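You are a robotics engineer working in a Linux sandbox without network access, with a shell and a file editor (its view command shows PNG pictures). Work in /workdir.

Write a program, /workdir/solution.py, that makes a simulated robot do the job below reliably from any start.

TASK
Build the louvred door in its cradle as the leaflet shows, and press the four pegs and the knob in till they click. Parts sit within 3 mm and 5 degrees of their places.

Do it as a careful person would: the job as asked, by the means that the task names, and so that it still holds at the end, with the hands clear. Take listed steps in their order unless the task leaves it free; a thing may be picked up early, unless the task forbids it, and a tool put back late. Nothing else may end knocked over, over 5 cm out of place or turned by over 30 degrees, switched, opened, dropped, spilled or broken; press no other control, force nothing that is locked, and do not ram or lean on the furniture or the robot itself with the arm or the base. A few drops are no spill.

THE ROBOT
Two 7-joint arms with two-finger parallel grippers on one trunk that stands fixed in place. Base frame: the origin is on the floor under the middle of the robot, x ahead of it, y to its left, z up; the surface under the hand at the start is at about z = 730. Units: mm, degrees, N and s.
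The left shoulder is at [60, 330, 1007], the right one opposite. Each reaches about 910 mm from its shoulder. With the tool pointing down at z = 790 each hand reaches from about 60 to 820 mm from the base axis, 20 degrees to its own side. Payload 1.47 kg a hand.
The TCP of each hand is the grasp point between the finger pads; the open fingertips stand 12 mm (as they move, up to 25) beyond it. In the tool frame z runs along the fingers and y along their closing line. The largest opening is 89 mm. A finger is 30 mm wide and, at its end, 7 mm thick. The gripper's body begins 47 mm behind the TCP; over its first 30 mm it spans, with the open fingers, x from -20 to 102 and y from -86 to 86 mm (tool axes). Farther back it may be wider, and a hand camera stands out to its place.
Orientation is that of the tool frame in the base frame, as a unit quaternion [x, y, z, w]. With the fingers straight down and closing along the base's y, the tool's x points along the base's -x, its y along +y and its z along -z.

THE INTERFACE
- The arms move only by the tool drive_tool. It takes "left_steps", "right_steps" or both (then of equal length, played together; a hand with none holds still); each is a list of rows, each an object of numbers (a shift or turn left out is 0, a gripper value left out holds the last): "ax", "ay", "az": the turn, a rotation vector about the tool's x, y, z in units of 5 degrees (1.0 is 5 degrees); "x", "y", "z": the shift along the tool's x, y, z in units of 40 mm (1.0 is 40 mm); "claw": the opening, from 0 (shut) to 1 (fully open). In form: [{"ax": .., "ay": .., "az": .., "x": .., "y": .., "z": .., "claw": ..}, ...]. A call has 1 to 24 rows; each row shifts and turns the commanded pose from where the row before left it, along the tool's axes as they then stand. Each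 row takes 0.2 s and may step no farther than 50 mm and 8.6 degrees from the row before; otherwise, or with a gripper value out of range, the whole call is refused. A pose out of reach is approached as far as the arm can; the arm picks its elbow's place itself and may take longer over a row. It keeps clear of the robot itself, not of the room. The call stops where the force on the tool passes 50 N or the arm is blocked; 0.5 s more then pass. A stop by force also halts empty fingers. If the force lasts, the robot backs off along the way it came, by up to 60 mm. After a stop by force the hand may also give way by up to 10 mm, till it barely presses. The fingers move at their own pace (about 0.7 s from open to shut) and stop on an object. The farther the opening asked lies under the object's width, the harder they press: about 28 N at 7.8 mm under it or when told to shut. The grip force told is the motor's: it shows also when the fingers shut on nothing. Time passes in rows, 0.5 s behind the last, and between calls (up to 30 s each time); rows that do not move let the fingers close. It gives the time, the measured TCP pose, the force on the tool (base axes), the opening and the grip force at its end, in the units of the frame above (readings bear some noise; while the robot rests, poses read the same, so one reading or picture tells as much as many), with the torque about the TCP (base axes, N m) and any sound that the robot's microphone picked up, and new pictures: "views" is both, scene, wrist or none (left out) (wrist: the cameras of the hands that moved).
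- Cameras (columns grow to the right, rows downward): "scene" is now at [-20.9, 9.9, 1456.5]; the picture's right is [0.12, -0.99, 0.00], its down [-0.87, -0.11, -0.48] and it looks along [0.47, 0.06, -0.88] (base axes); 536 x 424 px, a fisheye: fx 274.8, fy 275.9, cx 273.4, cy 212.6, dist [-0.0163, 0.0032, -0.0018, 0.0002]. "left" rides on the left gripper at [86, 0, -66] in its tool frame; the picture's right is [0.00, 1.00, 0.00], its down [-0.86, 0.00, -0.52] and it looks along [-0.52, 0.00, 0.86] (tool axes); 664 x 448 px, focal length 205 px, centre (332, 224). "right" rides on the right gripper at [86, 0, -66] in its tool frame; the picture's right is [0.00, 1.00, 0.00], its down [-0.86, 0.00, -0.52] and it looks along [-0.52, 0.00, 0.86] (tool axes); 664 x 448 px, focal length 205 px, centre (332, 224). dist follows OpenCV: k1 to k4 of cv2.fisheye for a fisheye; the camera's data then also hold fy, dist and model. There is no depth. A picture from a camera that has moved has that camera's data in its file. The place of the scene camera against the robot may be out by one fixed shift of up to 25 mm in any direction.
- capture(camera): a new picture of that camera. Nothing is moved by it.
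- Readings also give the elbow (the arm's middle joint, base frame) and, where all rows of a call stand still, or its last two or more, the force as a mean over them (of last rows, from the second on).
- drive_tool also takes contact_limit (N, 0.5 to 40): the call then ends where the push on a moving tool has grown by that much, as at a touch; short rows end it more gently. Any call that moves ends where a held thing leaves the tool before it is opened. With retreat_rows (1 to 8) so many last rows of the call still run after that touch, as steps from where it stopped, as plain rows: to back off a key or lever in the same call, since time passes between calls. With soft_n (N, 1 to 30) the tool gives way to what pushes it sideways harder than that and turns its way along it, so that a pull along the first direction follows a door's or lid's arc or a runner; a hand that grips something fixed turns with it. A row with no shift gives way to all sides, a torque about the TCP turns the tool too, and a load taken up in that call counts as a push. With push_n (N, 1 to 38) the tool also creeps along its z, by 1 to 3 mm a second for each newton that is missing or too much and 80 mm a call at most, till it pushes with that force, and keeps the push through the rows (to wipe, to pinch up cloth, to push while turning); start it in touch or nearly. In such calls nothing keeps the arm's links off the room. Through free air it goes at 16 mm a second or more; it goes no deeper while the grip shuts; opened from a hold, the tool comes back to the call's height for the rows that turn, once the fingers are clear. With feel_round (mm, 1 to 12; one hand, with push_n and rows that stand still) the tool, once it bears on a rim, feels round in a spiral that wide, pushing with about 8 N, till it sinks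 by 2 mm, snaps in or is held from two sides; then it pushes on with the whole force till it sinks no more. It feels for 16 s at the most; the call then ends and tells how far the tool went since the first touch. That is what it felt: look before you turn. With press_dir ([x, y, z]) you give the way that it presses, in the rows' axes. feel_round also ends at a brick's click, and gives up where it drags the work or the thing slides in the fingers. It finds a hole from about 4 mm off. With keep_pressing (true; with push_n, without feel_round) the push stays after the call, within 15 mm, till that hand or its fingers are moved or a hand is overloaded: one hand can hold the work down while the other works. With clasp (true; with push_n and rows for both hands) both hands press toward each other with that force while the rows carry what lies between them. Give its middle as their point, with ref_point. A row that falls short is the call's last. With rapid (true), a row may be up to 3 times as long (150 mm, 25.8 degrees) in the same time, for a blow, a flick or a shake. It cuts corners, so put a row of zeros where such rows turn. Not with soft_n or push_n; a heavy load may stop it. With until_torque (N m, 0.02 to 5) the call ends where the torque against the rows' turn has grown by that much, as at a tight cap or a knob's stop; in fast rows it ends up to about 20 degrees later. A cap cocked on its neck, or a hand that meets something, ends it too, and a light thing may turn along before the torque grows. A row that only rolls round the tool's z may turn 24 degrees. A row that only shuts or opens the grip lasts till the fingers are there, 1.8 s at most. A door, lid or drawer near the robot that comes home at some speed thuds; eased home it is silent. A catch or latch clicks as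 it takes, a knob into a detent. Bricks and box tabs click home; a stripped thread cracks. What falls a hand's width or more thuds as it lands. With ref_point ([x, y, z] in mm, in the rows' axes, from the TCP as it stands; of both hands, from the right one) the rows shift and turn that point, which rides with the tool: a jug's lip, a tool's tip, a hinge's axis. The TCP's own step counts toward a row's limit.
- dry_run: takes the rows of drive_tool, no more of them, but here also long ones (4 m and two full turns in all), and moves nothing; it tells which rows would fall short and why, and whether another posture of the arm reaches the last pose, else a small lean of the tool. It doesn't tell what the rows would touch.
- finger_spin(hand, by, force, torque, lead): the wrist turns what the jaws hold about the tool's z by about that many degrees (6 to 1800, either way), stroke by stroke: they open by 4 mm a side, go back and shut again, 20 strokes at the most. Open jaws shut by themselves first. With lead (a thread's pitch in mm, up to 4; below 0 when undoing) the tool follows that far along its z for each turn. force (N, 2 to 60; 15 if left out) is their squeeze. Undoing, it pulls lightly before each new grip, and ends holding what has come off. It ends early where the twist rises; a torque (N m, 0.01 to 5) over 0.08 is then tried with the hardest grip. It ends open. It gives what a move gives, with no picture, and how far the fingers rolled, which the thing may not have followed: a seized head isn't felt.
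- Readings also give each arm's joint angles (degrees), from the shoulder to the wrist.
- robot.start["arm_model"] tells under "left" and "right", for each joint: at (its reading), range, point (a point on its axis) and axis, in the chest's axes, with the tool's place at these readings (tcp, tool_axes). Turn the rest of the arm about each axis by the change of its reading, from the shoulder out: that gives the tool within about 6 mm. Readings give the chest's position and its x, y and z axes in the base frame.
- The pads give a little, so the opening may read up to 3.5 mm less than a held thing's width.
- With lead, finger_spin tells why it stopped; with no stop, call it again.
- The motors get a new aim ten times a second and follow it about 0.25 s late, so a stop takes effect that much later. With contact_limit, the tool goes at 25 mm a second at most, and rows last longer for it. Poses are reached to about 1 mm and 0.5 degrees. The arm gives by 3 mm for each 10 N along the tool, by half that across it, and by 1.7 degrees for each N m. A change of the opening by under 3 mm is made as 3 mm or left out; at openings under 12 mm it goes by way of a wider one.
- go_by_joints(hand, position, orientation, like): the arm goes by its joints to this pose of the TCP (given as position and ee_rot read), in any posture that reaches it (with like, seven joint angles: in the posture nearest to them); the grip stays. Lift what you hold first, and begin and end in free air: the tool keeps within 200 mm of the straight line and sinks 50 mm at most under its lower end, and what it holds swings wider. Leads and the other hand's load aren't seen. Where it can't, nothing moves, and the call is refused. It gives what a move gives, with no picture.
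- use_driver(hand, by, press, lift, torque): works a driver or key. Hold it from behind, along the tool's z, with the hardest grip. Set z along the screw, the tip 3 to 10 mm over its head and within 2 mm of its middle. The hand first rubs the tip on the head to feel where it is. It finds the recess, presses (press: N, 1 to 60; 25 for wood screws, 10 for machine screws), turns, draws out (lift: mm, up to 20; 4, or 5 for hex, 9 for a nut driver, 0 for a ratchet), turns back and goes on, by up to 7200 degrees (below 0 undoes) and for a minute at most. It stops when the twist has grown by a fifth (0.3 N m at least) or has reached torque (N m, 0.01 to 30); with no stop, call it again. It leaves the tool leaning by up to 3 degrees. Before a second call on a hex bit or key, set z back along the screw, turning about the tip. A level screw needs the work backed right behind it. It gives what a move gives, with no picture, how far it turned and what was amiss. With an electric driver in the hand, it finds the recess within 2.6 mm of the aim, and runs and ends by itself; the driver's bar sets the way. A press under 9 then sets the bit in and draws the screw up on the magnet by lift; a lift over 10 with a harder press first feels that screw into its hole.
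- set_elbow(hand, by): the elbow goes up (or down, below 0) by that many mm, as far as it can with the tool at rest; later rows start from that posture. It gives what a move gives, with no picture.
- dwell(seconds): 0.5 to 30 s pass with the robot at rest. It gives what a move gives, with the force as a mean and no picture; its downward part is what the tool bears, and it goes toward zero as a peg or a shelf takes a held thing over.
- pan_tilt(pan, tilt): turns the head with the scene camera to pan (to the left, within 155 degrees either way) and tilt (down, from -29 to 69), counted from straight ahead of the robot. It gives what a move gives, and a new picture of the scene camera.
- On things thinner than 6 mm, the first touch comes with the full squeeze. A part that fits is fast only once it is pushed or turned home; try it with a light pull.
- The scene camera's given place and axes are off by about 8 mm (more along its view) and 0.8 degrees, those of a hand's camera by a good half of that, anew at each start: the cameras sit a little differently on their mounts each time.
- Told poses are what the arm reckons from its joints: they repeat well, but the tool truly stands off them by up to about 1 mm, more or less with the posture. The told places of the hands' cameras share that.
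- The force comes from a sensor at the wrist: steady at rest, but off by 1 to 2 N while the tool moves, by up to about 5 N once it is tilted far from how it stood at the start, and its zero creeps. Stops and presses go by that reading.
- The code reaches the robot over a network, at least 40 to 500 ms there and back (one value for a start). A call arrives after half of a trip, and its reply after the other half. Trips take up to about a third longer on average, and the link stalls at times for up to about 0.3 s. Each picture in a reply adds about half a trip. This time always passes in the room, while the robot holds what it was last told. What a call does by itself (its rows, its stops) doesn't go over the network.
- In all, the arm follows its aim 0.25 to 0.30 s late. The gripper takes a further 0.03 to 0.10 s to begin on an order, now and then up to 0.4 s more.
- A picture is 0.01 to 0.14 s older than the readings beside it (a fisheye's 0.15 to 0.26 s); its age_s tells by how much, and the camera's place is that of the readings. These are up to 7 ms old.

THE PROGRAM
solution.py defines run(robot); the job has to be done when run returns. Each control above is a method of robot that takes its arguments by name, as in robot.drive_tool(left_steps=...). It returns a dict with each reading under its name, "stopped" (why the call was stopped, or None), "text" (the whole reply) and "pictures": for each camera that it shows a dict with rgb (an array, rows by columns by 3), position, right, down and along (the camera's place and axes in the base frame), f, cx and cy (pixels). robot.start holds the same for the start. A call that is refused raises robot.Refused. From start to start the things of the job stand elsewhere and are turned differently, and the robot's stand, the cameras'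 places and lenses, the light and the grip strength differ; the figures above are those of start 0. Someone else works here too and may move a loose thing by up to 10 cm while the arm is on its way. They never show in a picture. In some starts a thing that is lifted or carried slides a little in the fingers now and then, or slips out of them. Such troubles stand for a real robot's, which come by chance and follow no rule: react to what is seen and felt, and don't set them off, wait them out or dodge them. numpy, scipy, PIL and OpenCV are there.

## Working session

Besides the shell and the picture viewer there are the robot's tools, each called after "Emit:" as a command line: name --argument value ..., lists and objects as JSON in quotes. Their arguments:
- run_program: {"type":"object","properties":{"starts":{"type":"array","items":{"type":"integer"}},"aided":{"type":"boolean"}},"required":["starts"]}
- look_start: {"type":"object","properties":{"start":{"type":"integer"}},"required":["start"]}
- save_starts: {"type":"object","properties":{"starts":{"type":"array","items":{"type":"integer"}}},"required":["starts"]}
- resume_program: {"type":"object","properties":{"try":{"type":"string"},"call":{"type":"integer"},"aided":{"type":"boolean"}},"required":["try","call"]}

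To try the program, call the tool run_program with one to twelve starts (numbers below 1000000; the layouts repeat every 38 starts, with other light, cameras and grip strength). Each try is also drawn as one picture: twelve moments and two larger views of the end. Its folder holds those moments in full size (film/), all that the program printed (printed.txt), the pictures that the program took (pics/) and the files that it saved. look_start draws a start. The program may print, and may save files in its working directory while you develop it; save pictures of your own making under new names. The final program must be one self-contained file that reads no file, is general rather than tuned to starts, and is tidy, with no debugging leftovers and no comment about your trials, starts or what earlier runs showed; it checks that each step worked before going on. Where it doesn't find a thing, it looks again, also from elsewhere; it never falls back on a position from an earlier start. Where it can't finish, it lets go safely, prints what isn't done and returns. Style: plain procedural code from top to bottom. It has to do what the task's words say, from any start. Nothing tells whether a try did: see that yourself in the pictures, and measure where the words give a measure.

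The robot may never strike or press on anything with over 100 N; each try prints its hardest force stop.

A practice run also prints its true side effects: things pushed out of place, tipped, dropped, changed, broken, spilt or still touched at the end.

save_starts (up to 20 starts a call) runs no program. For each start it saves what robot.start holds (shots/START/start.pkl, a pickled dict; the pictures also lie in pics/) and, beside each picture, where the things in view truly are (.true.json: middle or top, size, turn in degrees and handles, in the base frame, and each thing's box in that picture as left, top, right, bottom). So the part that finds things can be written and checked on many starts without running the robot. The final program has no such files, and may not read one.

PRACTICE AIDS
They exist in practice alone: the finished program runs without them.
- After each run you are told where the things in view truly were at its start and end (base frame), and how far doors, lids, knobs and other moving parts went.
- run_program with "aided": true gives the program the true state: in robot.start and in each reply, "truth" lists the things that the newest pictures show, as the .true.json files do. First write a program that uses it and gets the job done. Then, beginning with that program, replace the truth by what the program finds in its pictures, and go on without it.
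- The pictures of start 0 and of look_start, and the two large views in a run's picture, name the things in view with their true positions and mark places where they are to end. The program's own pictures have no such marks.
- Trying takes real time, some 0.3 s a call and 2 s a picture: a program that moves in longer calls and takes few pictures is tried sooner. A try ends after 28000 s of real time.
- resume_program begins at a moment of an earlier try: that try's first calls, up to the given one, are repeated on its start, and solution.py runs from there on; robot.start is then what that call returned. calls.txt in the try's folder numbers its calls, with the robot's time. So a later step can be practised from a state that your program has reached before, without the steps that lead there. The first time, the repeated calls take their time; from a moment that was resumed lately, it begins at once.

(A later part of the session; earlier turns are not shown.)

```bash
cd /workdir && cat src/20_models.py && cat src/30_vision.py
```

```text
# ---------------------------------------------------------------- the parts
# An edge is (start, end, normal of one face, normal of the other); a box is (low corner, high corner).

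def centred(x, y, z0, z1):
    return (-x / 2, -y / 2, z0), (x / 2, y / 2, z1)


def box_edges(box):
    box, edges = np.array(box, float), []
    for k, side_i, side_j in itertools.product(range(3), (0, 1), (0, 1)):
        i, j = (k + 1) % 3, (k + 2) % 3
        ends = box.copy()
        ends[:, i], ends[:, j] = box[side_i, i], box[side_j, j]
        edges.append([*ends, np.eye(3)[i] * (2 * side_i - 1), np.eye(3)[j] * (2 * side_j - 1)])
    return edges


def outline(corners, normal):
    return [[corners[i - 1], corners[i], normal, normal] for i in range(len(corners))]


def slot_rim(T, width, length):
    corners = np.array([[1, 1, 0], [1, -1, 0], [-1, -1, 0], [-1, 1, 0]]) * (width / 2, length / 2, 0)
    return outline(apply(T, corners), T[:3, 2])


def round_rim(centre, normal, radius):
    spokes = turn(np.arange(16)[:, None] * 22.5 * normal) @ np.roll(normal, 1)
    return outline(centre + 1.01 * radius * spokes, normal)


def end_rim(radius, z, normal):
    return [[a, b, normal, unit((a + b) * (1, 1, 0))] for a, b, _, _ in round_rim(z * Z, Z, radius)]


def barrel_edges(r0, z0, r1, z1):
    spokes = turn(np.arange(16)[:, None] * 22.5 * Z) @ X
    lean = (r0 - r1) / (z1 - z0) * Z
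    return [[r0 * s + z0 * Z, r1 * s + z1 * Z] + [unit(turn(side * Z) @ s + lean) for side in (11.25, -11.25)] for s in spokes]


def shape(boxes, edges, flips=(), step=3.0, is_round=False):
    """Samples the edges and lists the turns that leave the shape as it is. The samples of one edge err together."""
    edges = np.array(edges, float)
    length = norm(edges[:, 1] - edges[:, 0])
    counts = np.maximum(np.where(length < 5, 1, 3), length // step).astype(int)
    weights = 1 / (0.1 + 0.02 * counts * np.where(length < 5, 16, 1))
    index = np.repeat(np.arange(len(edges)), counts)
    along = np.concatenate([(np.arange(c) + 0.8) / (c + 0.6) for c in counts])[:, None]
    start, end, face1, face2 = edges[index].transpose(1, 0, 2)
    bend = np.sum(face1 * face2, axis=1)
    boxes = np.array(boxes, float)
    return dict(boxes=boxes, edges=edges, points=start + along * (end - start), tangent=unit(end - start), weight=weights[index],
                faces=np.stack([face1, face2], 1), smooth=(bend > 0.8) & (bend < 0.99), round=is_round,
                cores=np.concatenate([boxes * (x, y, 1) for x, y in ((0.9, 0.4), (0.7, 0.7), (0.4, 0.9))]) if is_round else boxes,
                flips=np.array([np.eye(4)] + [spin(180 * axis) for axis in flips]))


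def stile_shape(side):
    """A stile with its slots on top (side 1) or underneath (side -1), and its holes toward -x."""
    box = centred(28, 340, -17, 17)
    edges = box_edges(box)
    for y, slant, width, length in [(y, SLANT, 6, 30) for y in SLAT_Y] + [(y, 0, 10.4, 28.4) for y in RAIL_Y]:
        edges += slot_rim(frame(turn(slant * Z), (0, y, 17 * side)) @ spin(90 * (1 - side) * Y), width, length)
    for y in RAIL_Y:
        edges += round_rim(np.array([-14, y, 5 * side]), -X, 4.2)
    if side < 0:
        edges += round_rim(np.array([-14, 0, KNOB_Z]), -X, 4.7)
    return shape([box], edges)


def rail_shape():
    boxes = [centred(28, 40, -60, 60), centred(10, 28, 60, 84), centred(10, 28, -84, -60)]
    edges = sum(map(box_edges, boxes), [])
    for side, z in itertools.product((-1, 1), (-72, 72)):
        edges += round_rim(np.array([5 * side, 0, z]), side * X, 4.2)
    return shape(boxes, edges, flips=(X, Y, Z), step=2.5)


def turned_shape(point, taper, *steps):
    """A round part from widening steps of (radius, z0, z1), tapered to a point of that radius. Its edges look rounded."""
    radius, z0, _ = steps[0]
    edges = barrel_edges(point, z0 + 0.3, radius - 0.3, z0 + taper) + end_rim(point, z0 + 0.3, -Z)
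    for k, (radius, z0, z1) in enumerate(steps):
        edges += barrel_edges(radius - 0.25, z0 + (1 if k else taper), radius - 0.25, z1) + end_rim(radius - 0.3, z0 + 0.4, -Z) * (k > 0)
    edges += end_rim(radius - 0.35, z1 - 0.3, Z)
    return shape([centred(2 * r, 2 * r, z0, z1) for r, z0, z1 in steps], edges, step=1.5, is_round=True)


def cradle_shape():
    base, trough = ((-45, -190, 0), (85, 190, 16.3)), ((-30, -185, 16.3), (34, 185, 61.3))
    posts = [((16, y - 12, 61.3), (34, y + 12, 229.3)) for y in (-158, 158)]
    walls = [((-30, -185, 16), (34, 185, 50)), ((-30, -185, 50), (-14.3, 185, 61)), ((14.3, -185, 50), (34, 185, 61)),
             ((-15, -185, 50), (15, -170.5, 61)), ((-15, 170.5, 50), (15, 185, 61))]
    edges = sum(map(box_edges, [base, trough] + posts), []) + slot_rim(shift(61.3 * Z), 28.6, 340.8)
    return shape([base] + walls + posts, edges)


def slat_block_shape():
    box = centred(200, 176, 0, 23.5)
    return shape([box], box_edges(box), flips=(Z,))


def rail_block_shape():
    box = centred(120, 190, 0, 30)
    edges = box_edges(box)
    for y in (-40, 40):
        edges += slot_rim(shift((35, y, 30)), 11, 29)
    for y in (-38, 0, 38, 76):
        edges += round_rim(np.array([-35, y, 30]), Z, 4.5)
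    return shape([box], edges)


def rack_shape():
    boxes = [centred(120, 180, 0, 5)] + [((-60, y - 10, 0), (60, y + 10, 16)) for y in (-100, 100)]
    return shape(boxes + [((-6, y - 6, 16), (6, y + 6, 40)) for y in (-100, 100)], sum(map(box_edges, boxes), []))


def finger_shape():
    """What the camera sees of a finger, from the middle of its pad's end."""
    pad, plate = ((-14.6, 0.25, -38), (14.6, 1.5, -2.1)), ((-15, 1.5, -22), (15, 6.1, -2.1))
    rib = (-8, 6, -35), (8, 12.9, -12.7)
    edges = [e for e in box_edges(pad) if e[0][1] == e[1][1] < 1 and e[1][2] > -10]
    edges += [e for e in box_edges(plate) + box_edges(rib) if e[1][1] > 6 and e[1][2] > -15]
    return shape([pad, plate, rib], edges, step=1.5)


SLANT = 35
SLAT_Y = 28 * np.arange(-4, 5)
RAIL_Y = (-150, 150)
KNOB_Z = 4
SHAPES = {
    'cradle': cradle_shape(), 'slat block': slat_block_shape(), 'rail block': rail_block_shape(),
    'hinge stile': stile_shape(1), 'knob stile': stile_shape(-1), 'rail': rail_shape(),
    'slat': shape([centred(6, 30, -72.5, 72.5)], box_edges(centred(5.2, 29.6, -72.4, 72.4)), flips=(X, Y, Z), step=2.5),
    'rack': rack_shape(), 'finger': finger_shape(),
    'peg': turned_shape(2.3, 6, (4, -21, 1), (6, 1, 21)),
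    'knob': turned_shape(3, 4, (4.5, -16.5, -6.5), (7, -6.5, 0.5), (12.2, 0.5, 17.5)),
}
FIXTURES = ('cradle', 'rail block', 'slat block')
COUNTS = {'hinge stile': 1, 'knob stile': 1, 'rail': 2, 'slat': 9, 'peg': 4, 'knob': 1}

# Colours against the grey bench, as redness, warmth and brightness (see tints), and their spread.
WOOD = (-0.03, 0.6, 0.1), (0.11, 0.25, 0.7)
COLOURS = {'hinge stile': WOOD, 'knob stile': WOOD, 'rail': WOOD, 'slat': ((0.02, 0.75, 0), (0.12, 0.3, 0.7)),
           'peg': ((0.1, 0.29, -0.7), (0.07, 0.15, 0.45)), 'knob': ((0, -0.04, 0.75), (0.08, 0.12, 0.3))}

# Where the parts are kept: block, and poses in the block's frame.
STORES = {
    'slat': ('slat block', [shift((x, y, 78.5)) for x in (-70, 0, 70) for y in (-60, 0, 60)]),
    'rail': ('rail block', [shift((35, y, 90)) for y in (-40, 40)]),
    'peg': ('rail block', [shift((-35, y, 29)) for y in (-38, 0, 38, 76)]),
    'knob': ('rail block', [shift((-35, -76, 36.5))]),
}
# Where a part can lie on top of its block between two grips.
LAID_DOWN = {'peg': [frame(turn(yaw * Z) @ turn(90 * Y), (0, y, 36)) for y in (-20, 50) for yaw in (0, 90, 270)],
             'rail': [frame(turn(90 * Z) @ turn(90 * Y), (20, 10, 44))]}


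def all_of(kind):
    return [t for t in THINGS if t['kind'] == kind]


def the(kind):
    return all_of(kind)[0]


def without(*things):
    return [t for t in THINGS if not any(t is other for other in things)]


def gripper_boxes(width):
    """The hand in the tool frame at this opening: pads first, then ribs, knuckles, body and camera."""
    half, tip = width / 2, fingertip(width)
    finger = [((-15.5, half, tip - 40), (15.5, half + 7, tip)),
              ((-8, half, tip - 30), (8, half + 13.5, tip - 6.5)),
              ((-10, half, tip - 42), (10, half + 19, tip - 30)),
              ((-17, half, tip - 55), (17, half + 25, tip - 40)),
              ((-19, min(half, 12), -75), (19, max(half + 36, 55), tip - 55))]
    boxes = []
    for (x0, y0, z0), (x1, y1, z1) in finger:
        boxes += [((x0, y0, z0), (x1, y1, z1)), ((x0, -y1, z0), (x1, -y0, z1))]
    return np.array(boxes + [centred(44, 112, -77, -47), centred(62, 112, -110, -77), centred(78, 112, -150, -110),
                             centred(92, 104, -295, -150), ((76, -17, -98), (108, 17, -60)),
                             ((30, -12, -150), (98, 12, -92))], float)


def fingertip(width):
    return np.sqrt(55 ** 2 - (width / 2 - 9) ** 2) - 29.9


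def solids(T, boxes):
    """The boxes at the poses T, as frames at their middles and half sizes."""
    return T[..., None, :, :] @ shift(boxes.mean(axis=-2)), (boxes[..., 1, :] - boxes[..., 0, :]) / 2


def joined(parts):
    frames, halves = zip(*parts)
    return np.concatenate(frames, -3), np.concatenate(halves, -2)


def solids_of(things, key='boxes'):
    return joined([solids(t['pose'], SHAPES[t['kind']][key]) for t in things] + [solids(np.eye(4), np.zeros((0, 2, 3)))])


def gaps(A, half_a, B, half_b):
    """The gap between pairs of boxes along their best separating axis; below zero they overlap."""
    relative = inverse(A) @ B
    R, middle = relative[:, :3, :3], relative[:, :3, 3:]
    own, other = np.broadcast_to(np.eye(3), R.shape), R.transpose(0, 2, 1)
    crossed = np.cross(own[:, :, None], other[:, None]).reshape(-1, 9, 3)
    axes = np.concatenate([own, other, np.where(norm(crossed)[..., None] > 1e-3, unit(crossed), X)], 1)
    return (abs(axes @ middle) - abs(axes) @ half_a[..., None] - abs(axes @ R) @ half_b[..., None]).max(axis=(1, 2))


def clearance(movers, obstacles, cap=20):
    """For each pose and box of the movers, the gap to the nearest obstacle, up to cap."""
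    (frames, half), (others, other_half) = movers, obstacles
    A, half = frames.reshape(-1, 4, 4), np.broadcast_to(half, frames.shape[:-2] + (3,)).reshape(-1, 3)
    extent = (abs(A[:, :3, :3]) @ half[..., None])[..., 0] + cap
    other_extent = (abs(others[:, :3, :3]) @ other_half[..., None])[..., 0]
    low, high = others[:, :3, 3] - other_extent, others[:, :3, 3] + other_extent
    out = np.full(len(A), float(cap))
    for first in range(0, len(A), 1000):
        lows, highs = (A[first:first + 1000, :3, 3] + side * extent[first:first + 1000] for side in (-1, 1))
        near = np.flatnonzero(np.all((low < highs.max(0)) & (high > lows.min(0)), axis=1))
        a, b = np.nonzero(np.all([(lows[:, k, None] < high[near, k]) & (highs[:, k, None] > low[near, k]) for k in range(3)], axis=0))
        np.minimum.at(out, first + a, gaps(A[first + a], half[first + a], others[near[b]], other_half[near[b]]))
    return out.reshape(frames.shape[:-2])


# ---------------------------------------------------------------- pictures and edge fitting

CAMERA = frame(np.array([Y, turn(-121.07 * Y) @ Z, turn(-31.07 * Y) @ Z]).T, (86.5, 0, -66))


def make_view(hand, picture, readings):
    axes = Rotation.from_matrix(np.array([picture['right'], picture['down'], picture['along']]).T).as_matrix()
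    rgb = picture['rgb']
    view = dict(hand=hand, tool=frame(axes @ CAMERA[:3, :3].T, readings[hand + '_position']), rgb=rgb,
                image=cv2.GaussianBlur(rgb.astype(np.float32), (0, 0), 0.6), f=picture['f'],
                centre=np.array([picture['cx'], picture['cy']]) - 0.5, width=readings[hand + '_grip_width'])
    mask_hand(view)
    return view


def mask_hand(view):
    """Marks the pixels that are free of the hand itself and of the picture's border."""
    rows, columns = view['rgb'].shape[:2]
    grid = np.stack(np.meshgrid(np.arange(0.5, columns, 2), np.arange(0.5, rows, 2)), -1)
    mount = MOUNT[view['hand']]
    far = mount[:3, 3] + 400 * rays(view, grid.reshape(-1, 2)) @ view['tool'][:3, :3]
    frames, half = solids(np.eye(4), gripper_boxes(view['width'])[:-3])
    covered = blocked(mount[:3, 3], far, frames, half + 1.2).reshape(grid.shape[:2])
    view['free'] = np.zeros((rows, columns), bool)
    view['free'][4:-4, 4:-4] = ~covered.repeat(2, 0).repeat(2, 1)[4:rows - 4, 4:columns - 4]


def camera(view):
    return view['tool'] @ MOUNT[view['hand']]


def rays(view, pixels):
    flat = (pixels - view['centre']) / view['f']
    return unit(np.concatenate([flat, np.ones_like(flat[..., :1])], -1)) @ camera(view)[:3, :3].T


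def project(view, points):
    C = camera(view)
    local = (points - C[:3, 3]) @ C[:3, :3]
    return local[..., :2] / np.maximum(local[..., 2:], 1e-3) * view['f'] + view['centre']


def pixel_index(view, pixels):
    rows, columns = view['free'].shape
    return (np.clip(pixels[..., 1] + 0.5, 0, rows - 1).astype(int),
            np.clip(pixels[..., 0] + 0.5, 0, columns - 1).astype(int))


def blocked(eye, points, frames, half):
    """Whether one of the boxes lies between the eye and each point."""
    out = np.zeros(len(points), bool)
    sight = points - eye
    length = norm(sight)
    for T, size in zip(frames, half):
        middle = T[:3, 3] - eye
        near = np.flatnonzero((middle @ middle - (sight @ middle / length) ** 2 < size @ size) & ~out)
        origin, way = -middle @ T[:3, :3], sight[near] @ T[:3, :3] + 1e-9
        first, second = (-size - origin) / way, (size - origin) / way
        enter, leave = np.minimum(first, second).max(1), np.maximum(first, second).min(1)
        out[near] = (enter < leave) & (enter < 1) & (leave > 0)
    return out


def facing(model, eye, chosen=slice(None)):
    """Which edge samples of a shape show from an eye that is given in the shape's own frame."""
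    toward = unit(eye[..., None, :] - model['points'][chosen])
    one, other = (np.sum(toward * model['faces'][chosen, k], -1) for k in (0, 1))
    return np.where(model['smooth'][chosen], one * other < 0, np.maximum(one, other) > 0.1)


def visible(view, things):
    """For each thing, the edge samples that this view can show."""
    eye = camera(view)[:3, 3]
    chosen, points = [], []
    for thing in things:
        model = SHAPES[thing['kind']]
        world = apply(thing['pose'], model['points'])
        shown = facing(model, apply(inverse(thing['pose']), eye[None])[0])
        shown &= thing['view'] is view if 'view' in thing else view['free'][pixel_index(view, project(view, world))]
        chosen.append(np.flatnonzero(shown))
        points.append(world[shown])
    present = {id(t): t for t in [*THINGS, *things] if t.get('view', view) is view}
    frames, half = solids_of(present.values(), 'cores')
    hidden = np.split(blocked(eye, np.concatenate(points), frames, half - 0.6), np.cumsum([len(c) for c in chosen]))
    return [c[~h] for c, h in zip(chosen, hidden)]


def match_edges(view, thing, chosen, reach):
    """Looks across each sample for the picture's edge: points, normals, offsets (px) and weights."""
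    model = SHAPES[thing['kind']]
    points = apply(thing['pose'], model['points'][chosen])
    pixels = project(view, points)
    along = unit(project(view, points + 0.1 * model['tangent'][chosen] @ thing['pose'][:3, :3].T) - pixels)
    across = along[:, ::-1] * (-1, 1)
    steps = np.arange(-reach - 1, reach + 1.01, 0.5)
    lines = []
    for side in (-1, 0, 1):
        at = (pixels[:, None] + steps[:, None] * across[:, None] + side * along[:, None]).astype(np.float32)
        lines.append(cv2.remap(view['image'], at[..., 0], at[..., 1], cv2.INTER_CUBIC, borderMode=cv2.BORDER_REPLICATE))
    profile = sum(lines) / 3
    slope, askew = norm(profile[:, 2:] - profile[:, :-2]), norm(lines[2] - lines[0])[:, 2:-2] / 2
    middle = slope[:, 1:-1]
    peak = (middle >= slope[:, 2:]) & (middle > slope[:, :-2]) & (askew < 0.6 * middle)
    merit = peak * np.sqrt(middle) * np.exp(-(steps[2:-2] / reach) ** 2)
    row, best = np.arange(len(points)), merit.argmax(1) + 1
    before, top, after = slope[row, best - 1], slope[row, best], slope[row, best + 1]
    offset = steps[best + 1] + 0.25 * np.clip((before - after) / np.minimum(before - 2 * top + after, -1e-6), -1, 1)
    contrast = top / (25 + profile[row, best + 1].mean(1))
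    return points, across, offset, np.clip((contrast - 0.025) / 0.075, 0, 1) * (merit.max(1) > 0)


def freedom(things, shifts, turns, pivot=None):
    """Lets things move as one in a fit, by about so many mm and degrees along and about the pivot's axes."""
    pivot = shift(things[0]['pose'][:3, 3]) if pivot is None else pivot
    return things, pivot, np.r_[np.ones(3) * shifts, np.ones(3) * turns]


def fit(views, freedoms, reaches=(4, 3, 2, 1.5), calibrate=False):
    """Moves things, and with calibrate the cameras too, till their edges lie on those in the pictures."""
    things = list({id(t): t for group, _, _ in freedoms for t in group}.values())
    spread = [s for _, _, s in freedoms]
    if calibrate:
        spread += [np.repeat((4, 0.4), 3)] * 2 + [np.repeat((0.3, 0.05), 3)] * len(views)
    spread = np.concatenate(spread)
    total = np.zeros(len(spread))
    for stage, reach in enumerate(reaches):
        if stage % 2 == 0:
            seen = [visible(view, things) for view in views]
        blocks = []
        for v, view in enumerate(views):
            C = camera(view)
            for thing, chosen in zip(things, seen[v]):
                if len(chosen) < 3:
                    continue
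                points, across, offset, weight = match_edges(view, thing, chosen, reach)
                local = (points - C[:3, 3]) @ C[:3, :3]
                pull = np.c_[across, -np.sum(across * local[:, :2], 1) / local[:, 2]] * view['f'] / local[:, 2:]
                pull = pull @ C[:3, :3].T
                movers = [(k, pivot, 1) for k, (group, pivot, _) in enumerate(freedoms) if any(t is thing for t in group)]
                if calibrate:
                    movers.append((len(freedoms) + HANDS.index(view['hand']), C, -1))
                if calibrate and 'view' not in thing:
                    movers.append((len(freedoms) + 2 + v, C, -1))
                jacobian = np.hstack([sign * np.c_[pull @ P[:3, :3], np.radians(np.cross(points - P[:3, 3], pull)) @ P[:3, :3]]
                                      for _, P, sign in movers])
                columns = np.concatenate([6 * k + np.arange(6) for k, _, _ in movers])
                blocks.append((columns, jacobian, offset, weight * SHAPES[thing['kind']]['weight'][chosen]))
        step = np.zeros(len(spread))
        for scale in (0.6, 0.3, 0.2, 0.2):
            normal, right = np.diag(spread ** -2.0), -total / spread ** 2
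            for columns, jacobian, offset, weight in blocks:
                robust = weight / (1 + ((offset - jacobian @ step[columns]) / (scale * reach)) ** 2)
                normal[np.ix_(columns, columns)] += jacobian.T @ (robust[:, None] * jacobian)
                right[columns] += jacobian.T @ (robust * offset)
            step = np.linalg.solve(normal, right)
        total += step
        moves = [twist(six) for six in step.reshape(-1, 6)]
        for (group, pivot, _), move in zip(freedoms, moves):
            for thing in group:
                thing['pose'] = pivot @ move @ inverse(pivot) @ thing['pose']
        if calibrate:
            for hand, move in zip(HANDS, moves[len(freedoms):]):
                MOUNT[hand] = MOUNT[hand] @ move
            for view, move in zip(views, moves[len(freedoms) + 2:]):
                before, view['tool'] = view['tool'], camera(view) @ move @ inverse(MOUNT[view['hand']])
                for finger in [t for t in things if t.get('view') is view]:
                    finger['pose'] = view['tool'] @ inverse(before) @ finger['pose']


def agreement(views, thing):
    """How much of a thing's edges the pictures bear out, and how much of them is in view."""
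    model, hits, total = SHAPES[thing['kind']], 0, 0
    for view in views:
        chosen = visible(view, [thing])[0]
        if len(chosen):
            points, _, offset, contrast = match_edges(view, thing, chosen, 1.5)
            sight = unit(points - camera(view)[:3, 3]) @ thing['pose'][:3, :3]
            weight = model['weight'][chosen] * norm(np.cross(sight, model['tangent'][chosen]))
            hits += np.sum(weight * np.sqrt(contrast) * np.exp(-(offset / 0.9) ** 4))
            total += weight.sum()
    return hits, total


def support(views, thing):
    hits, total = agreement(views, thing)
    return hits / (total + 5)
```

```bash
cd /workdir && cat src/50_plan.py
```

```text
# ---------------------------------------------------------------- arms and paths

ROOM = np.array([((150, -900, 600), (1100, 900, TABLE)), ((-200, -470, 600), (180, 470, 765)), centred(100, 100, 765, 1500),
                 ((-15, 255, 765), (135, 405, 1080)), ((-15, -405, 765), (135, -255, 1080))], float)
JOINT_RANGE = np.array([[-165, -75, -165, 40, -166, -85, -168], [165, 105, 165, 170, 166, 150, 168]])


def load_arms(start):
    chest = frame(np.array(start['chest axes']).T, start['chest position'])
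    for hand in HANDS:
        at, axis, point, tcp, axes = (np.array(start['arm_model'][hand][key]) for key in ('at', 'axis', 'point', 'tcp', 'tool_axes'))
        ARM[hand] = dict(at=at, axis=unit(axis @ chest[:3, :3].T), point=apply(chest, point),
                         tool=chest @ frame(turn(turn_of(axes.T)), tcp))


def reading(hand, name):
    return np.array(STATE['readings'][f'{hand}_{name}'], float)


def tool_pose(hand):
    return frame(Rotation.from_quat(reading(hand, 'ee_rot')).as_matrix(), reading(hand, 'position'))


def other(hand):
    return HANDS[1 - HANDS.index(hand)]


def held():
    return [t for t in THINGS if 'grip' in t]


def forward(hand, q):
    """For rows of joint angles: the tool's pose, each joint's axis and a point on that axis."""
    arm = ARM[hand]
    R = turn((q - arm['at'])[..., None] * arm['axis'])
    joints = frame(R, arm['point'] - (R @ arm['point'][..., None])[..., 0])
    links = np.stack(list(itertools.accumulate(joints.swapaxes(0, 1), np.matmul)), 1)
    axes = (links[..., :3, :3] @ arm['axis'][..., None])[..., 0]
    return links[:, -1] @ arm['tool'], axes, apply(links, arm['point'][:, None])[:, :, 0]


def solve(hand, goals, q, rounds, lever=300):
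    """Joint angles near q that bring the tool to the goals, and what is left of the way, in mm at that lever."""
    for _ in range(rounds):
        tool, axes, points = forward(hand, q)
        turns = np.radians(turn_of(goals[:, :3, :3] @ tool[:, :3, :3].swapaxes(1, 2)))
        error = np.c_[goals[:, :3, 3] - tool[:, :3, 3], lever * turns]
        J = np.concatenate([np.cross(axes, tool[:, None, :3, 3] - points), lever * axes], 2)
        step = np.degrees(J @ np.linalg.solve(J.swapaxes(1, 2) @ J + 300 * np.eye(6), error[..., None]))[..., 0]
        q = q + step * 25 / np.maximum(abs(step).max(1, keepdims=True), 25)
        q[:, 3] = np.clip(q[:, 3], *JOINT_RANGE[:, 3])
    return q, norm(error)


def arm_solids(hand, q):
    """The boxes of hand, forearm and load for rows of joint angles. The load may have slid down."""
    tool, _, points = forward(hand, q)
    parts = [solids(tool, gripper_boxes(float(reading(hand, 'grip_width')))),
             solids(line_frames(points[:, 3], points[:, 4], Z), np.array([centred(100, 100, 0, 400)]))]
    return joined(parts + [solids(shift(-slide * Z) @ tool @ t['grip'], SHAPES[t['kind']]['boxes'])
                           for t in held() if t['hand'] == hand for slide in (0, 18)])


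def hard_solids(*ignored):
    return joined([solids_of(without(*ignored, *held())), solids(np.eye(4), ROOM)])


def clutter_solids():
    return solids(np.eye(4), np.reshape(CLUTTER, (-1, 2, 3)))


def strain(q):
    """A cost for postures that are twisted, near a joint's end or with the wrist straight."""
    margin = np.minimum(q - JOINT_RANGE[0], JOINT_RANGE[1] - q)
    cost = np.exp(-np.maximum(margin, 0) / 7).sum(1) * 3 + np.exp(-(q[:, 5] / 15) ** 2) + (q[:, 2] / 60) ** 2 + (q[:, 4] / 120) ** 2
    return np.where(margin.min(1) >= 0, cost, np.inf)


def postures(hand, legs):
    """For each series of tool poses, the easiest posture in which to begin it, and its cost."""
    shoulder, way = ARM[hand]['point'][0], ARM[hand]['axis'][0, 2]
    wrist = apply(legs[:, 0], -247 * Z[None])[:, 0] - shoulder
    seeds = np.array([[-swivel, 0, swivel, 100, 0, 70, roll] for swivel in (0, -40, 40) for roll in (-90, 90)], float)
    q = (seeds + way * np.degrees(np.arctan2(wrist[:, 1], wrist[:, 0]))[:, None, None] * np.eye(7)[0]).reshape(-1, 7)
    goals = legs.repeat(len(seeds), 0)
    q = first = (solve(hand, goals[:, 0], q, 22)[0] + 180) % 360 - 180
    cost = np.zeros(len(q))
    for k in range(legs.shape[1]):
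        q, error = solve(hand, goals[:, k], q, 5)
        cost = np.maximum(cost, np.where(error < 1, strain(q), np.inf))
        forearm = [part[..., 16:17, :, :] if part.ndim > 2 else part[16:17] for part in arm_solids(hand, q)]
        cost += np.where(clearance(forearm, hard_solids())[:, 0] < 12, np.inf, 0)
    cost = (cost + abs(first - reading(hand, 'joint angles')).max(1) / 400).reshape(len(legs), -1)
    return first.reshape(len(legs), -1, 7)[np.arange(len(legs)), cost.argmin(1)], cost.min(1)


def waypoints(hand, ends, scatter):
    """Postures above and behind the direct way between two postures, with scatter also on a way with the hand high up."""
    lifts = np.array([(0, 0, 45), (0, 0, 100), (0, 0, 170), (-60, 0, 30), (-60, 0, 130), (-130, 0, 80)])
    q = ends[0] + np.array([0, 0.3, 0.7, 1])[:, None] * (ends[1] - ends[0])
    if scatter:
        q = np.r_[q, q + RANDOM.uniform(0.4, 1, (4, 1)) * (np.array([0, -9, 0, 112, 0, 76, 0]) - q) * (0, 1, 1, 1, 1, 1, 0)]
    q = q.repeat(len(lifts), 0)
    goals = shift(np.resize(lifts, (len(q), 3)) + RANDOM.normal(0, scatter, (len(q), 3))) @ forward(hand, q)[0]
    q = solve(hand, goals, q, 10, 80)[0]
    return q[np.isfinite(strain(q))]


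def find_path(hand, goal, refused):
    """The postures through which to go by joints, so that arm and load keep clear of everything, but for refused legs."""
    ends = np.array([reading(hand, 'joint angles'), goal])
    frames, half = arm_solids(other(hand), reading(other(hand), 'joint angles')[None])
    avoid = joined([hard_solids(), clutter_solids(), (frames[0], half + 10)])
    end_solids = arm_solids(hand, ends)
    end_gaps, nodes = clearance(end_solids, avoid), ends

    def is_free(q, margin):
        movers, places = arm_solids(hand, q), forward(hand, q)[0][:, :3, 3]
        gone = norm(movers[0][:, None, :, :3, 3] - end_solids[0][..., :3, 3])
        needed = np.minimum(margin, (end_gaps - 1.5 + gone * (margin - 6) / 80).min(1))
        bulge = norm(places - np.linspace(places[0], places[-1], len(q))).max()
        sink = places[[0, -1], 2].min() - places[:, 2].min()
        return bulge < 160 and sink < 35 and np.all(clearance(movers, avoid) >= needed)

    for margin, scatter in ((18, 0), (16, 40), (12, 60), (9, 80), (6, 80))[len(refused) > 1:]:
        nodes = np.concatenate([nodes, waypoints(hand, ends, scatter)])
        nodes = np.array([q for k, q in enumerate(nodes) if k < 2 or is_free(q[None], margin)])
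        turns = abs(nodes[:, None] - nodes)
        costs, passed = 1.3 + turns.max(2) / 55 + turns.sum(2) / 400, set()
        for start, end in refused:
            costs[np.ix_(abs(nodes - start).max(1) < 15, abs(nodes - end).max(1) < 15)] = np.inf
        for _ in range(250):
            before, route = dijkstra(costs, indices=0, return_predecessors=True)[1], [1]
            while route[0] > 0:
                route.insert(0, before[route[0]])
            if route[0] < 0:
                break
            for a, b in set(zip(route, route[1:])) - passed:
                if not is_free(np.linspace(nodes[a], nodes[b], int(turns[a, b].max() / 1.5) + 3), margin):
                    costs[a, b] = costs[b, a] = np.inf
                    break
                passed.add((a, b))
            else:
                return nodes[route[1:]]
    raise Trouble('no free path')


# ---------------------------------------------------------------- grasps

# For each kind: how deep it sits in its seat, how deep it is pushed before it is let go, and with what force.
FITS = {'hinge stile': (11.3, 11.3, 7), 'knob stile': (24, 24, 9), 'rail': (24, 13, 6), 'slat': (18, 9, 6),
        'peg': (22, 14, 4.5), 'knob': (10, 8, 4.5)}
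HOVER, LIFT, STAND_OFF = 60, 48, 28
EASY, TIGHT, RASH = 12, 21, 45      # costs of plans: taken at once, better with more room made first, never taken
SIDEWAYS = frame(np.array([Z, X, Y]).T)


def grip_sites(kind):
    """Pairs of faces to hold a part by, as frames with y along the closing line, half sizes and contact points."""
    model, sites = SHAPES[kind], []
    for box in model['boxes'][-1:] if kind == 'knob' else model['boxes']:
        for axes in [SIDEWAYS] if 'stile' in kind else [np.eye(4), spin(90 * Z)][:2 - model['round']]:
            half = abs((box[1] - box[0]) @ axes[:3, :3]) / 2
            across = [0] if model['round'] else np.arange(1 - half[0], half[0], 2)
            points = list(itertools.product(across, [0], np.arange(1 - half[2], half[2], 2)))
            sites.append((shift(box.mean(0)) @ axes, half, np.array(points), 18 if model['round'] else 4))
    if kind == 'peg':
        sites.append((spin(90 * X), np.array([6, 21, 6]), np.array([[1.5, 0, 0], [-1.5, 0, 0]]), 40))
    return sites


def grasps_of(kind):
    """The ways to hold a part: tool poses in its frame, with widths, openings, contact points and costs."""
    if kind not in GRASPS:
        found, own = [], solids(np.eye(4), SHAPES[kind]['boxes'])
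        for site, (hx, hy, hz), points, area in grip_sites(kind):
            for tilt in range(0, 91, 15):
                across, along = 15.5 * turn(tilt * Z)[:2, 0]
                leads = {9, 12, 15, 22, 30, 42, 2 * hz - 3, 2 * hz - 1.2} if hz < 100 else set()
                leads = [lead for lead in leads if lead < 45] + [hz + along] * int(hz > 30)
                sinks = {hx - 1.2, hx - 4, 9 - hx, 1, 8, 15.5, round(2 * across - 2, 1)}
                tips = frame(turn((180 + tilt) * Y), [(across - sink, 0, hz - lead + along) for lead in leads for sink in sinks])
                local = apply(inverse(tips), points)
                touch = (abs(local[..., 0]) < 14) & (local[..., 2] < (-4 if SHAPES[kind]['round'] else -2.5)) & (local[..., 2] > -36)
                for tip, contact in zip(tips, touch):
                    if contact.sum() * area < 50:
                        continue
                    middle = points[contact].mean(0)
                    spread = np.sqrt(np.mean(norm(points[contact] - middle) ** 2))
                    cost = 30 / np.sqrt(contact.sum() * area) + 3 / (1 + spread) + abs(apply(inverse(tip), middle[None])[0, 0]) / 20
                    for mirror, side, room in itertools.product((0 * X, X, Y, Z), (0, 180), (8, 3.5)):
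                        mirrored = site @ spin(180 * mirror)
                        tool = mirrored @ tip @ spin(side * Z) @ shift(-fingertip(2 * hy) * Z)
                        found.append((tool, 2 * hy, 2 * (hy + room), apply(mirrored, middle[None])[0], hx < 5.5, cost + 4 / room))
        grasps = dict(zip(('tool', 'width', 'opening', 'contact', 'narrow', 'cost'), map(np.array, zip(*found))))
        gaps_to_part = clearance(hand_solids(grasps['tool'], grasps['width'] + 3), own)
        fine = (gaps_to_part[:, :6].min(1) > 1) & (gaps_to_part[:, 6:].min(1) > 4)
        for back in (15, 30):
            fine &= clearance(hand_solids(grasps['tool'] @ shift(-back * Z), grasps['opening']), own).min(1) > 2
        GRASPS[kind] = {key: value[fine] for key, value in grasps.items()}
    return GRASPS[kind]


def hand_solids(tools, widths):
    distinct_widths, index = np.unique(np.broadcast_to(widths, len(tools)), return_inverse=True)
    return solids(tools, np.reshape([gripper_boxes(width) for width in distinct_widths], (-1, 16, 2, 3))[index])


def risk(stops, hard):
    """A cost for bringing the hand to a series of stops, each given as tool poses and openings."""
    shape_of_all, clutter = stops[0][0].shape[:-2], clutter_solids()
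    tilt = np.degrees(np.arccos(np.clip(-stops[0][0][..., 2, 2], -1, 1))).ravel()
    worst = np.where(tilt < 92, 0, np.inf)
    for tools, widths in stops:
        live = np.flatnonzero(np.isfinite(worst))
        boxes = hand_solids(tools.reshape(-1, 4, 4)[live], np.broadcast_to(widths, shape_of_all).ravel()[live])
        gap = clearance(boxes, hard, 14)
        fingers, body = gap[:, :4].min(1), gap[:, 4:].min(1)
        free = (fingers > -1) & (body > -1)
        fingers, body, to_clutter = fingers[free], body[free], clearance((boxes[0][free], boxes[1][free]), clutter, 20).min(1)
        cost = 2 * np.exp(-fingers / 2) + 5 * np.exp(-body / 4) + 20 * ((fingers < 0.3) | (body < 2.5))
        cost += np.where(to_clutter > 0, 25 * np.exp(-abs(to_clutter) / 5), np.inf)
        worst[live[free]], worst[live[~free]] = np.maximum(worst[live[free]], cost), np.inf
    return (worst + (tilt / 60) ** 2).reshape(shape_of_all)


def backed(tools, distance):
    return tools @ shift(-distance * Z)


def equivalents(kind, pose):
    """The poses that a part cannot be told from; a round one is rolled with its x or z axis upward first."""
    if not SHAPES[kind]['round']:
        return pose @ SHAPES[kind]['flips']
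    roll = np.degrees(np.arctan2(pose[2, 1], pose[2, 0]))
    return pose @ spin((roll + np.arange(0, 360, 15))[:, None] * Z)


def weight(kind):
    return 6e-6 * np.prod(SHAPES[kind]['boxes'][:, 1] - SHAPES[kind]['boxes'][:, 0], axis=1).sum()


def sagging(kind, grasps, poses):
    """A cost for holding a part off its middle, for each grasp and pose of the part."""
    return norm((poses[:, :3, :3] @ grasps['contact'].T)[:, :2].transpose(2, 0, 1)) * weight(kind) / 36


def letting_go(width):
    return np.maximum(12.2, width + 6)


def pick_options(part, grasps):
    """For each grasp and each equivalent pose of the part: the tool poses of the pick and their cost."""
    poses = equivalents(part['kind'], part['pose'])[:None if SHAPES[part['kind']]['round'] else 1]
    tools, opening = poses @ grasps['tool'][:, None], grasps['opening'][:, None]
    stops = [(backed(tools, back), opening) for back in (0, 20, HOVER)] + [(tools, grasps['width'][:, None])]
    cost = risk(stops, hard_solids(part)) + sagging(part['kind'], grasps, poses)
    return np.stack([backed(tools, HOVER), tools, shift(LIFT * Z) @ tools], 2), cost


def mouth_pose(berth, kind):
    """The pose of a part that is about to enter a berth, and the direction out of it."""
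    base = berth['owner']['pose']
    way = base[:3, :3] @ berth['way']
    return shift(berth['depth'] * way) @ base @ berth['pose'], way


def place_options(part, grasps, berths):
    """For each grasp and each way into the berths: the tool poses of the placing and their cost.

    It is shaky to push a part in that the camera cannot see go in, or that is held by narrow edges and swings easily.
    """
    kind, legs, costs = part['kind'], [], []
    for berth in berths:
        mouth, way = mouth_pose(berth, kind)
        poses = equivalents(kind, mouth)
        tools, opening = poses @ grasps['tool'][:, None], letting_go(grasps['width'])[:, None]
        before, inside = shift(STAND_OFF * way) @ tools, shift(-berth['push'] * way) @ tools
        stops = [(backed(inside, back), opening) for back in (0, 20, HOVER)] + [(before, grasps['width'][:, None])]
        eyes = tools @ CAMERA
        sight = unit(mouth[:3, 3] + SHAPES[kind]['boxes'][..., 2].min() * way - eyes[..., :3, 3])
        unseen = abs(np.sum(sight * eyes[..., :3, 1], -1)) > 0.63
        shaky = (1.5 * (1 + sight @ way) + 6 * unseen + 8 * grasps['narrow'][:, None]) * (berth['push'] > 0)
        costs.append(risk(stops, hard_solids(part)) + sagging(kind, grasps, poses) + shaky)
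        legs.append(np.stack([before, inside, backed(inside, HOVER)], 2))
    return np.concatenate(legs, 1), np.concatenate(costs, 1)


def stretch(hand, legs):
    """A quick guess at the cost of reaching tool poses."""
    distance = norm(backed(legs, 247)[..., :3, 3] - ARM[hand]['point'][0]).max(-1)
    return np.where(distance < 715, np.exp((distance - 690) / 40), np.inf)


def shortlist(costs, groups):
    """The rows and columns of a table's cheapest entries, with one row of each group at most in a column."""
    row, column = np.unravel_index(np.argsort(costs, axis=None)[:np.isfinite(costs).sum()], costs.shape)
    first = np.sort(np.unique(groups[row] * costs.shape[1] + column, return_index=True)[1])[:60]
    return row[first], column[first]


def plan_transfer(part, berths):
    """The best hand and grasp that can both pick a part and put it into one of the berths, or None."""
    grasps = grasps_of(part['kind'])
    picks, pick_costs = pick_options(part, grasps)
    usable = np.isfinite(pick_costs.min(1))
    grasps, picks, pick_costs = {key: value[usable] for key, value in grasps.items()}, picks[usable], pick_costs[usable]
    places, place_costs = place_options(part, grasps, berths)
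    turned = np.unique(grasps['tool'][:, :3, :3].round(2) + 0, axis=0, return_inverse=True)[1].ravel()
    best = None
    for hand in HANDS:
        taking, putting = grasps['cost'][:, None] + pick_costs + stretch(hand, picks), place_costs + stretch(hand, places)
        g, i = shortlist(taking + putting.min(1, keepdims=True), turned)
        guess = np.full(taking.shape, np.inf)
        guess[turned[g], i] = postures(hand, picks[g, i])[1] if len(g) else 0
        g, j = shortlist(putting + (taking + guess[turned]).min(1, keepdims=True), turned)
        if not len(g):
            continue
        i = (taking + guess[turned])[g].argmin(1)
        q, effort = postures(hand, np.concatenate([picks[g, i], places[g, j]]))
        change = abs(q[:len(g)] - q[len(g):]).max(1) / 300 + 0.6 * (hand != STATE['working'])
        cost = taking[g, i] + putting[g, j] + effort[:len(g)] + effort[len(g):] + change
        k = cost.argmin()
        if cost[k] < (best['cost'] if best else np.inf):
            best = dict(part=part, hand=hand, posture=q[k], cost=cost[k], tool=grasps['tool'][g[k]],
                        pose=equivalents(part['kind'], part['pose'])[i[k]],
                        pads=apply(inverse(grasps['tool'][g[k]]), grasps['contact'][g[k], None])[0],
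                        width=grasps['width'][g[k]], opening=grasps['opening'][g[k]], place=places[g[k], j[k], 0])
    return best


def easiest_way(legs, costs):
    """Of several series of tool poses with their costs: the whole cost, hand, posture and number of the best one."""
    best = np.inf, None, None, None
    for hand in HANDS:
        total = costs + stretch(hand, legs) + 0.6 * (hand != STATE['working'])
        options = np.argsort(total)[:min(80, np.isfinite(total).sum())]
        if len(options):
            q, effort = postures(hand, legs[options])
            k = (total[options] + effort).argmin()
            best = min(best, (total[options[k]] + effort[k], hand, q[k], options[k]), key=lambda way: way[0])
    return best


def riders(thing):
    """A thing and the parts that stand on it."""
    on_top = solids(shift(10 * Z) @ thing['pose'], SHAPES[thing['kind']]['boxes'] * (0.9, 0.9, 1))
    return [thing] + [t for t in without(thing) if 'block' in thing['kind'] and clearance(solids_of([t]), on_top).min() < 0]


def plan_shove(thing, move):
    """How the shut fingertips can push a thing over the bench by this much: cost, hand, posture and first tool pose."""
    way, height = unit(move), lowest(thing['kind'], thing['pose']) + (16 if 'block' in thing['kind'] else 1.5)
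    leans = turn([0 * X] + [angle * axis for angle in (-35, -18, 18, 35) for axis in (way, np.cross(Z, way))])
    turns = (leans[:, None] @ [pointing(yaw + np.degrees(np.arctan2(way[1], way[0]))) for yaw in range(0, 360, 45)]).reshape(-1, 3, 3)
    tips = frame(turns, thing['pose'][:3, 3] * (1, 1, 0) + (height + abs(turns[:, 2]) @ (15.5, 7, 0))[:, None] * Z)
    tools = (shift(-np.arange(9, 130, 2.5)[:, None, None] * way) @ backed(tips, fingertip(0))).reshape(-1, 4, 4)
    tools = tools[abs(clearance(hand_solids(tools, 0), solids_of([thing]))[:, :4].min(1) - 3.75) < 1.25]
    ends = shift(move + 4 * way) @ tools
    cost = risk([(backed(tools, back), 0) for back in (0, 20, HOVER)], hard_solids())
    cost += risk([(ends, 0), (backed(ends, HOVER), 0)], hard_solids(*riders(thing))) + 2 * (1 - (tools[:, :3, 1] @ way) ** 2)
    cost, hand, posture, k = easiest_way(np.stack([backed(tools, HOVER), tools, ends], 1), cost)
    return cost, hand, posture, tools[k]
```

```bash
cd /workdir && tail -n 14 runs/039_start12/out.txt | cut -c1-1500
```

```text
survey t=1296 cpu=18 cradle(493.9 259.4) 
13 peg@597 | press R t10 w46.0/28 short7@607 
!! peg: the peg did not click @607
survey t=1410 cpu=22 cradle(493.1 259.2) 
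13 peg@644 survey t=1507 cpu=25 cradle(493.0 259.0) 
close  [61, 77, 70, 69] | R c10 w12 t45>45 d2.0 m76@696 g12.4 h(-1.0 -0.7 -12.0)@710 ~(0.4 -0.1 2.7) t(0.9 -0.1 2.9) ~(-0.2 -0.0 2.9) t(0.2 0.1 3.0) ~(-1.8 0.3 2.9) t(-1.6 0.5 2.9) ~(1.6 -0.0 3.0) t(1.8 0.1 3.0) h(1.1 0.4 12.1)@733 ~(1.2 0.0 8.0) ~(1.2 -0.1 10.4) T(1.0 0.2 14.4) | press <heard: snap> R t11 w65.2/28 t=1704
14 peg@753 | R c9 w8 t0>0 d1.0 m72@757 g8.0 T(-0.0 0.1 0.1) | L c9 w12 t0>15 d1.4 m67@785 
!! peg: the peg was missed @789
survey t=1879 cpu=17 cradle(492.9 259.1) 
14 peg@829 close  [81, 78, 78] | L c10 w12 t0>15 d1.2 m67@849 g12.4 ~(-0.1 0.4 8.7) T(-0.3 0.5 15.4) | press <heard: snap> L t0 w65.2/28 t=2013
15 peg@881 | shove rail(0.0 26.0)l t18@881 (-0.3 26.1) close  [80, 79] | L c25 w12 t0>0 d1.4 m77@910 g12.4 T(0.3 0.1 0.1) | L c11 w12 t0>45 d3.6 m66@934 g12.4 h(-1.7 3.3 -6.4)@947 ~(-0.5 0.6 9.4) t(-0.8 0.8 9.7) ~(-0.6 0.4 10.3) t(-0.7 0.5 10.6) ~(-0.9 0.8 10.9) t(-1.1 0.8 11.4) ~(1.1 -1.0 2.6) t(1.2 -1.1 2.6) h(1.5 -3.7 7.0)@974 s39@974 h(-1.1 1.7 -7.9)@978 ~(0.8 -0.4 9.1) t(0.7 -0.3 9.3) ~(0.4 -0.1 7.7) ~(-0.0 0.3 10.0) t(0.1 0.4 10.3) | press L t50 w64.0/28 t=2292
16 peg@999 | L c36 w12 t0>45 d1.2 m80@1002 g12.0 ~(-0.2 0.1 9.8) T(-0.2 0.1 14.2) | press <heard: snap> L t50 w66.4/28 t=2374
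17 knob@1034 | R c10 w24 t44>47 d1.4 m83@1040 g24.0 T(-0.3 -0.1 9.5) | press <heard: snap> L t0 w50.8/28 t=2456
end t=2459 real=4993 cpu=422 looks=245
```

```bash
cd /workdir && ls runs/039_start12 | head -50; grep -n "^12\|^13" runs/039_start12/out.txt | cut -c1-1500; sed -n 975,1000p runs/039_start12/cmd.txt
```

```text
calls.txt
cmd.txt
ctl.txt
film
film.png
log.pkl
out.txt
pics
printed.txt
solution.py
state1034.pkl
state114.pkl
state139.pkl
state163.pkl
state187.pkl
state211.pkl
state239.pkl
state261.pkl
state285.pkl
state313.pkl
state340.pkl
state35.pkl
state364.pkl
state463t.pkl
state501.pkl
state511t.pkl
state550.pkl
state560t.pkl
state597.pkl
state607t.pkl
state644.pkl
state65.pkl
state753.pkl
state789t.pkl
state829.pkl
state881.pkl
state90.pkl
state999.pkl
14:12 knob st@340 | R c7 w28 t30>30 d0.2 m87@344 g28.0 T(-0.2 -0.3 24.0)(0.1 -0.3 -0.0) p-1.1 m84@364 t=758
15:13 peg@364 survey t=834 cpu=16 cradle(495.2 260.3) 
19:13 peg@501 | press R t11 w46.0/28 short8@511 
22:13 peg@550 | press R t10 w46.0/28 short7@560 
25:13 peg@597 | press R t10 w46.0/28 short7@607 
28:13 peg@644 survey t=1507 cpu=25 cradle(493.0 259.0) 
975 2246 dr l (403.6 94.4 815.2) w12.0 f(1.0 -0.2 0.5) 6 
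976 2248 dr l (403.3 94.1 815.4) w12.0 f(0.9 -0.2 0.2)  
977 2249 dr l (404.1 94.6 816.4) w12.0 f(1.0 0.2 0.4) 6 
978 2251 dr l (404.1 94.4 816.4) w12.0 f(0.8 0.1 0.6)  
979 2254 dr l (426.5 92.2 817.7) w12.0 f(0.9 0.4 0.9) 5 
980 2257 dr l (442.8 91.6 819.0) w12.0 f(1.8 0.4 0.2) 4.5 stopped in row 11 (left hand): the force on the to
981 2259 dr l (443.1 91.5 818.9) w12.0 f(1.4 0.3 0.5) 7.6499999999999995 stopped in row 4 (left hand): the force on the too
982 2261 dr l (426.6 91.6 818.4) w12.0 f(1.2 -0.2 0.7)  
983 2262 dr l (427.2 93.3 818.8) w12.0 f(0.6 0.1 0.7) 5 
984 2263 dr l (429.6 92.6 818.9) w12.0 f(1.2 0.1 0.6) 5 
985 2266 dr l (441.5 91.7 818.6) w12.0 f(1.4 -0.1 -0.1) 4.5 stopped in row 8 (left hand): the force on the too
986 2268 dr l (444.0 91.9 818.4) w12.0 f(1.6 0.0 -0.2) 7.6499999999999995 stopped in row 5 (left hand): the force on the too
987 2269 dr l (444.2 92.0 818.4) w12.0 f(1.6 0.3 -0.5) 7.6499999999999995 stopped in row 3 (left hand): the force on the too
988 2271 dr l (444.1 91.8 819.3) w18.0 f(1.0 0.3 0.8)  
989 2274 dr l (452.9 49.7 860.2) w18.0 f(1.2 0.2 0.8)  
990 2276 dr l (452.9 50.1 860.2) w88.8 f(1.3 0.2 0.7)  
991 2278 go l (487.7 55.3 847.4) w88.8 f(1.0 0.2 0.8)  
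992 2280 dr l (487.6 55.1 847.5) w88.8 f(0.9 0.1 0.8)  
993 2282 dr l (487.7 82.1 824.1) w88.8 f(1.1 0.1 1.0)  
994 2284 dr l (488.3 102.0 807.7) w88.8 f(1.0 0.2 0.5) 4.5 
995 2285 dr l (491.0 100.9 807.6) w88.8 f(0.9 0.3 0.6)  
996 2287 dr l (492.8 99.9 808.6) w64.0 f(6.5 -2.8 0.4)  
997 2289 dr l (492.8 99.9 808.6) w73.6 f(0.9 0.0 0.5)  
998 2290 dr l (492.7 99.9 808.6) w88.8 f(1.1 0.0 0.4)  
999 2292 dr l (490.4 55.1 845.8) w88.8 f(0.9 -0.2 0.7)  
1000 2304 go l (317.2 117.9 816.1) w88.8 f(0.6 0.3 0.1)  
```

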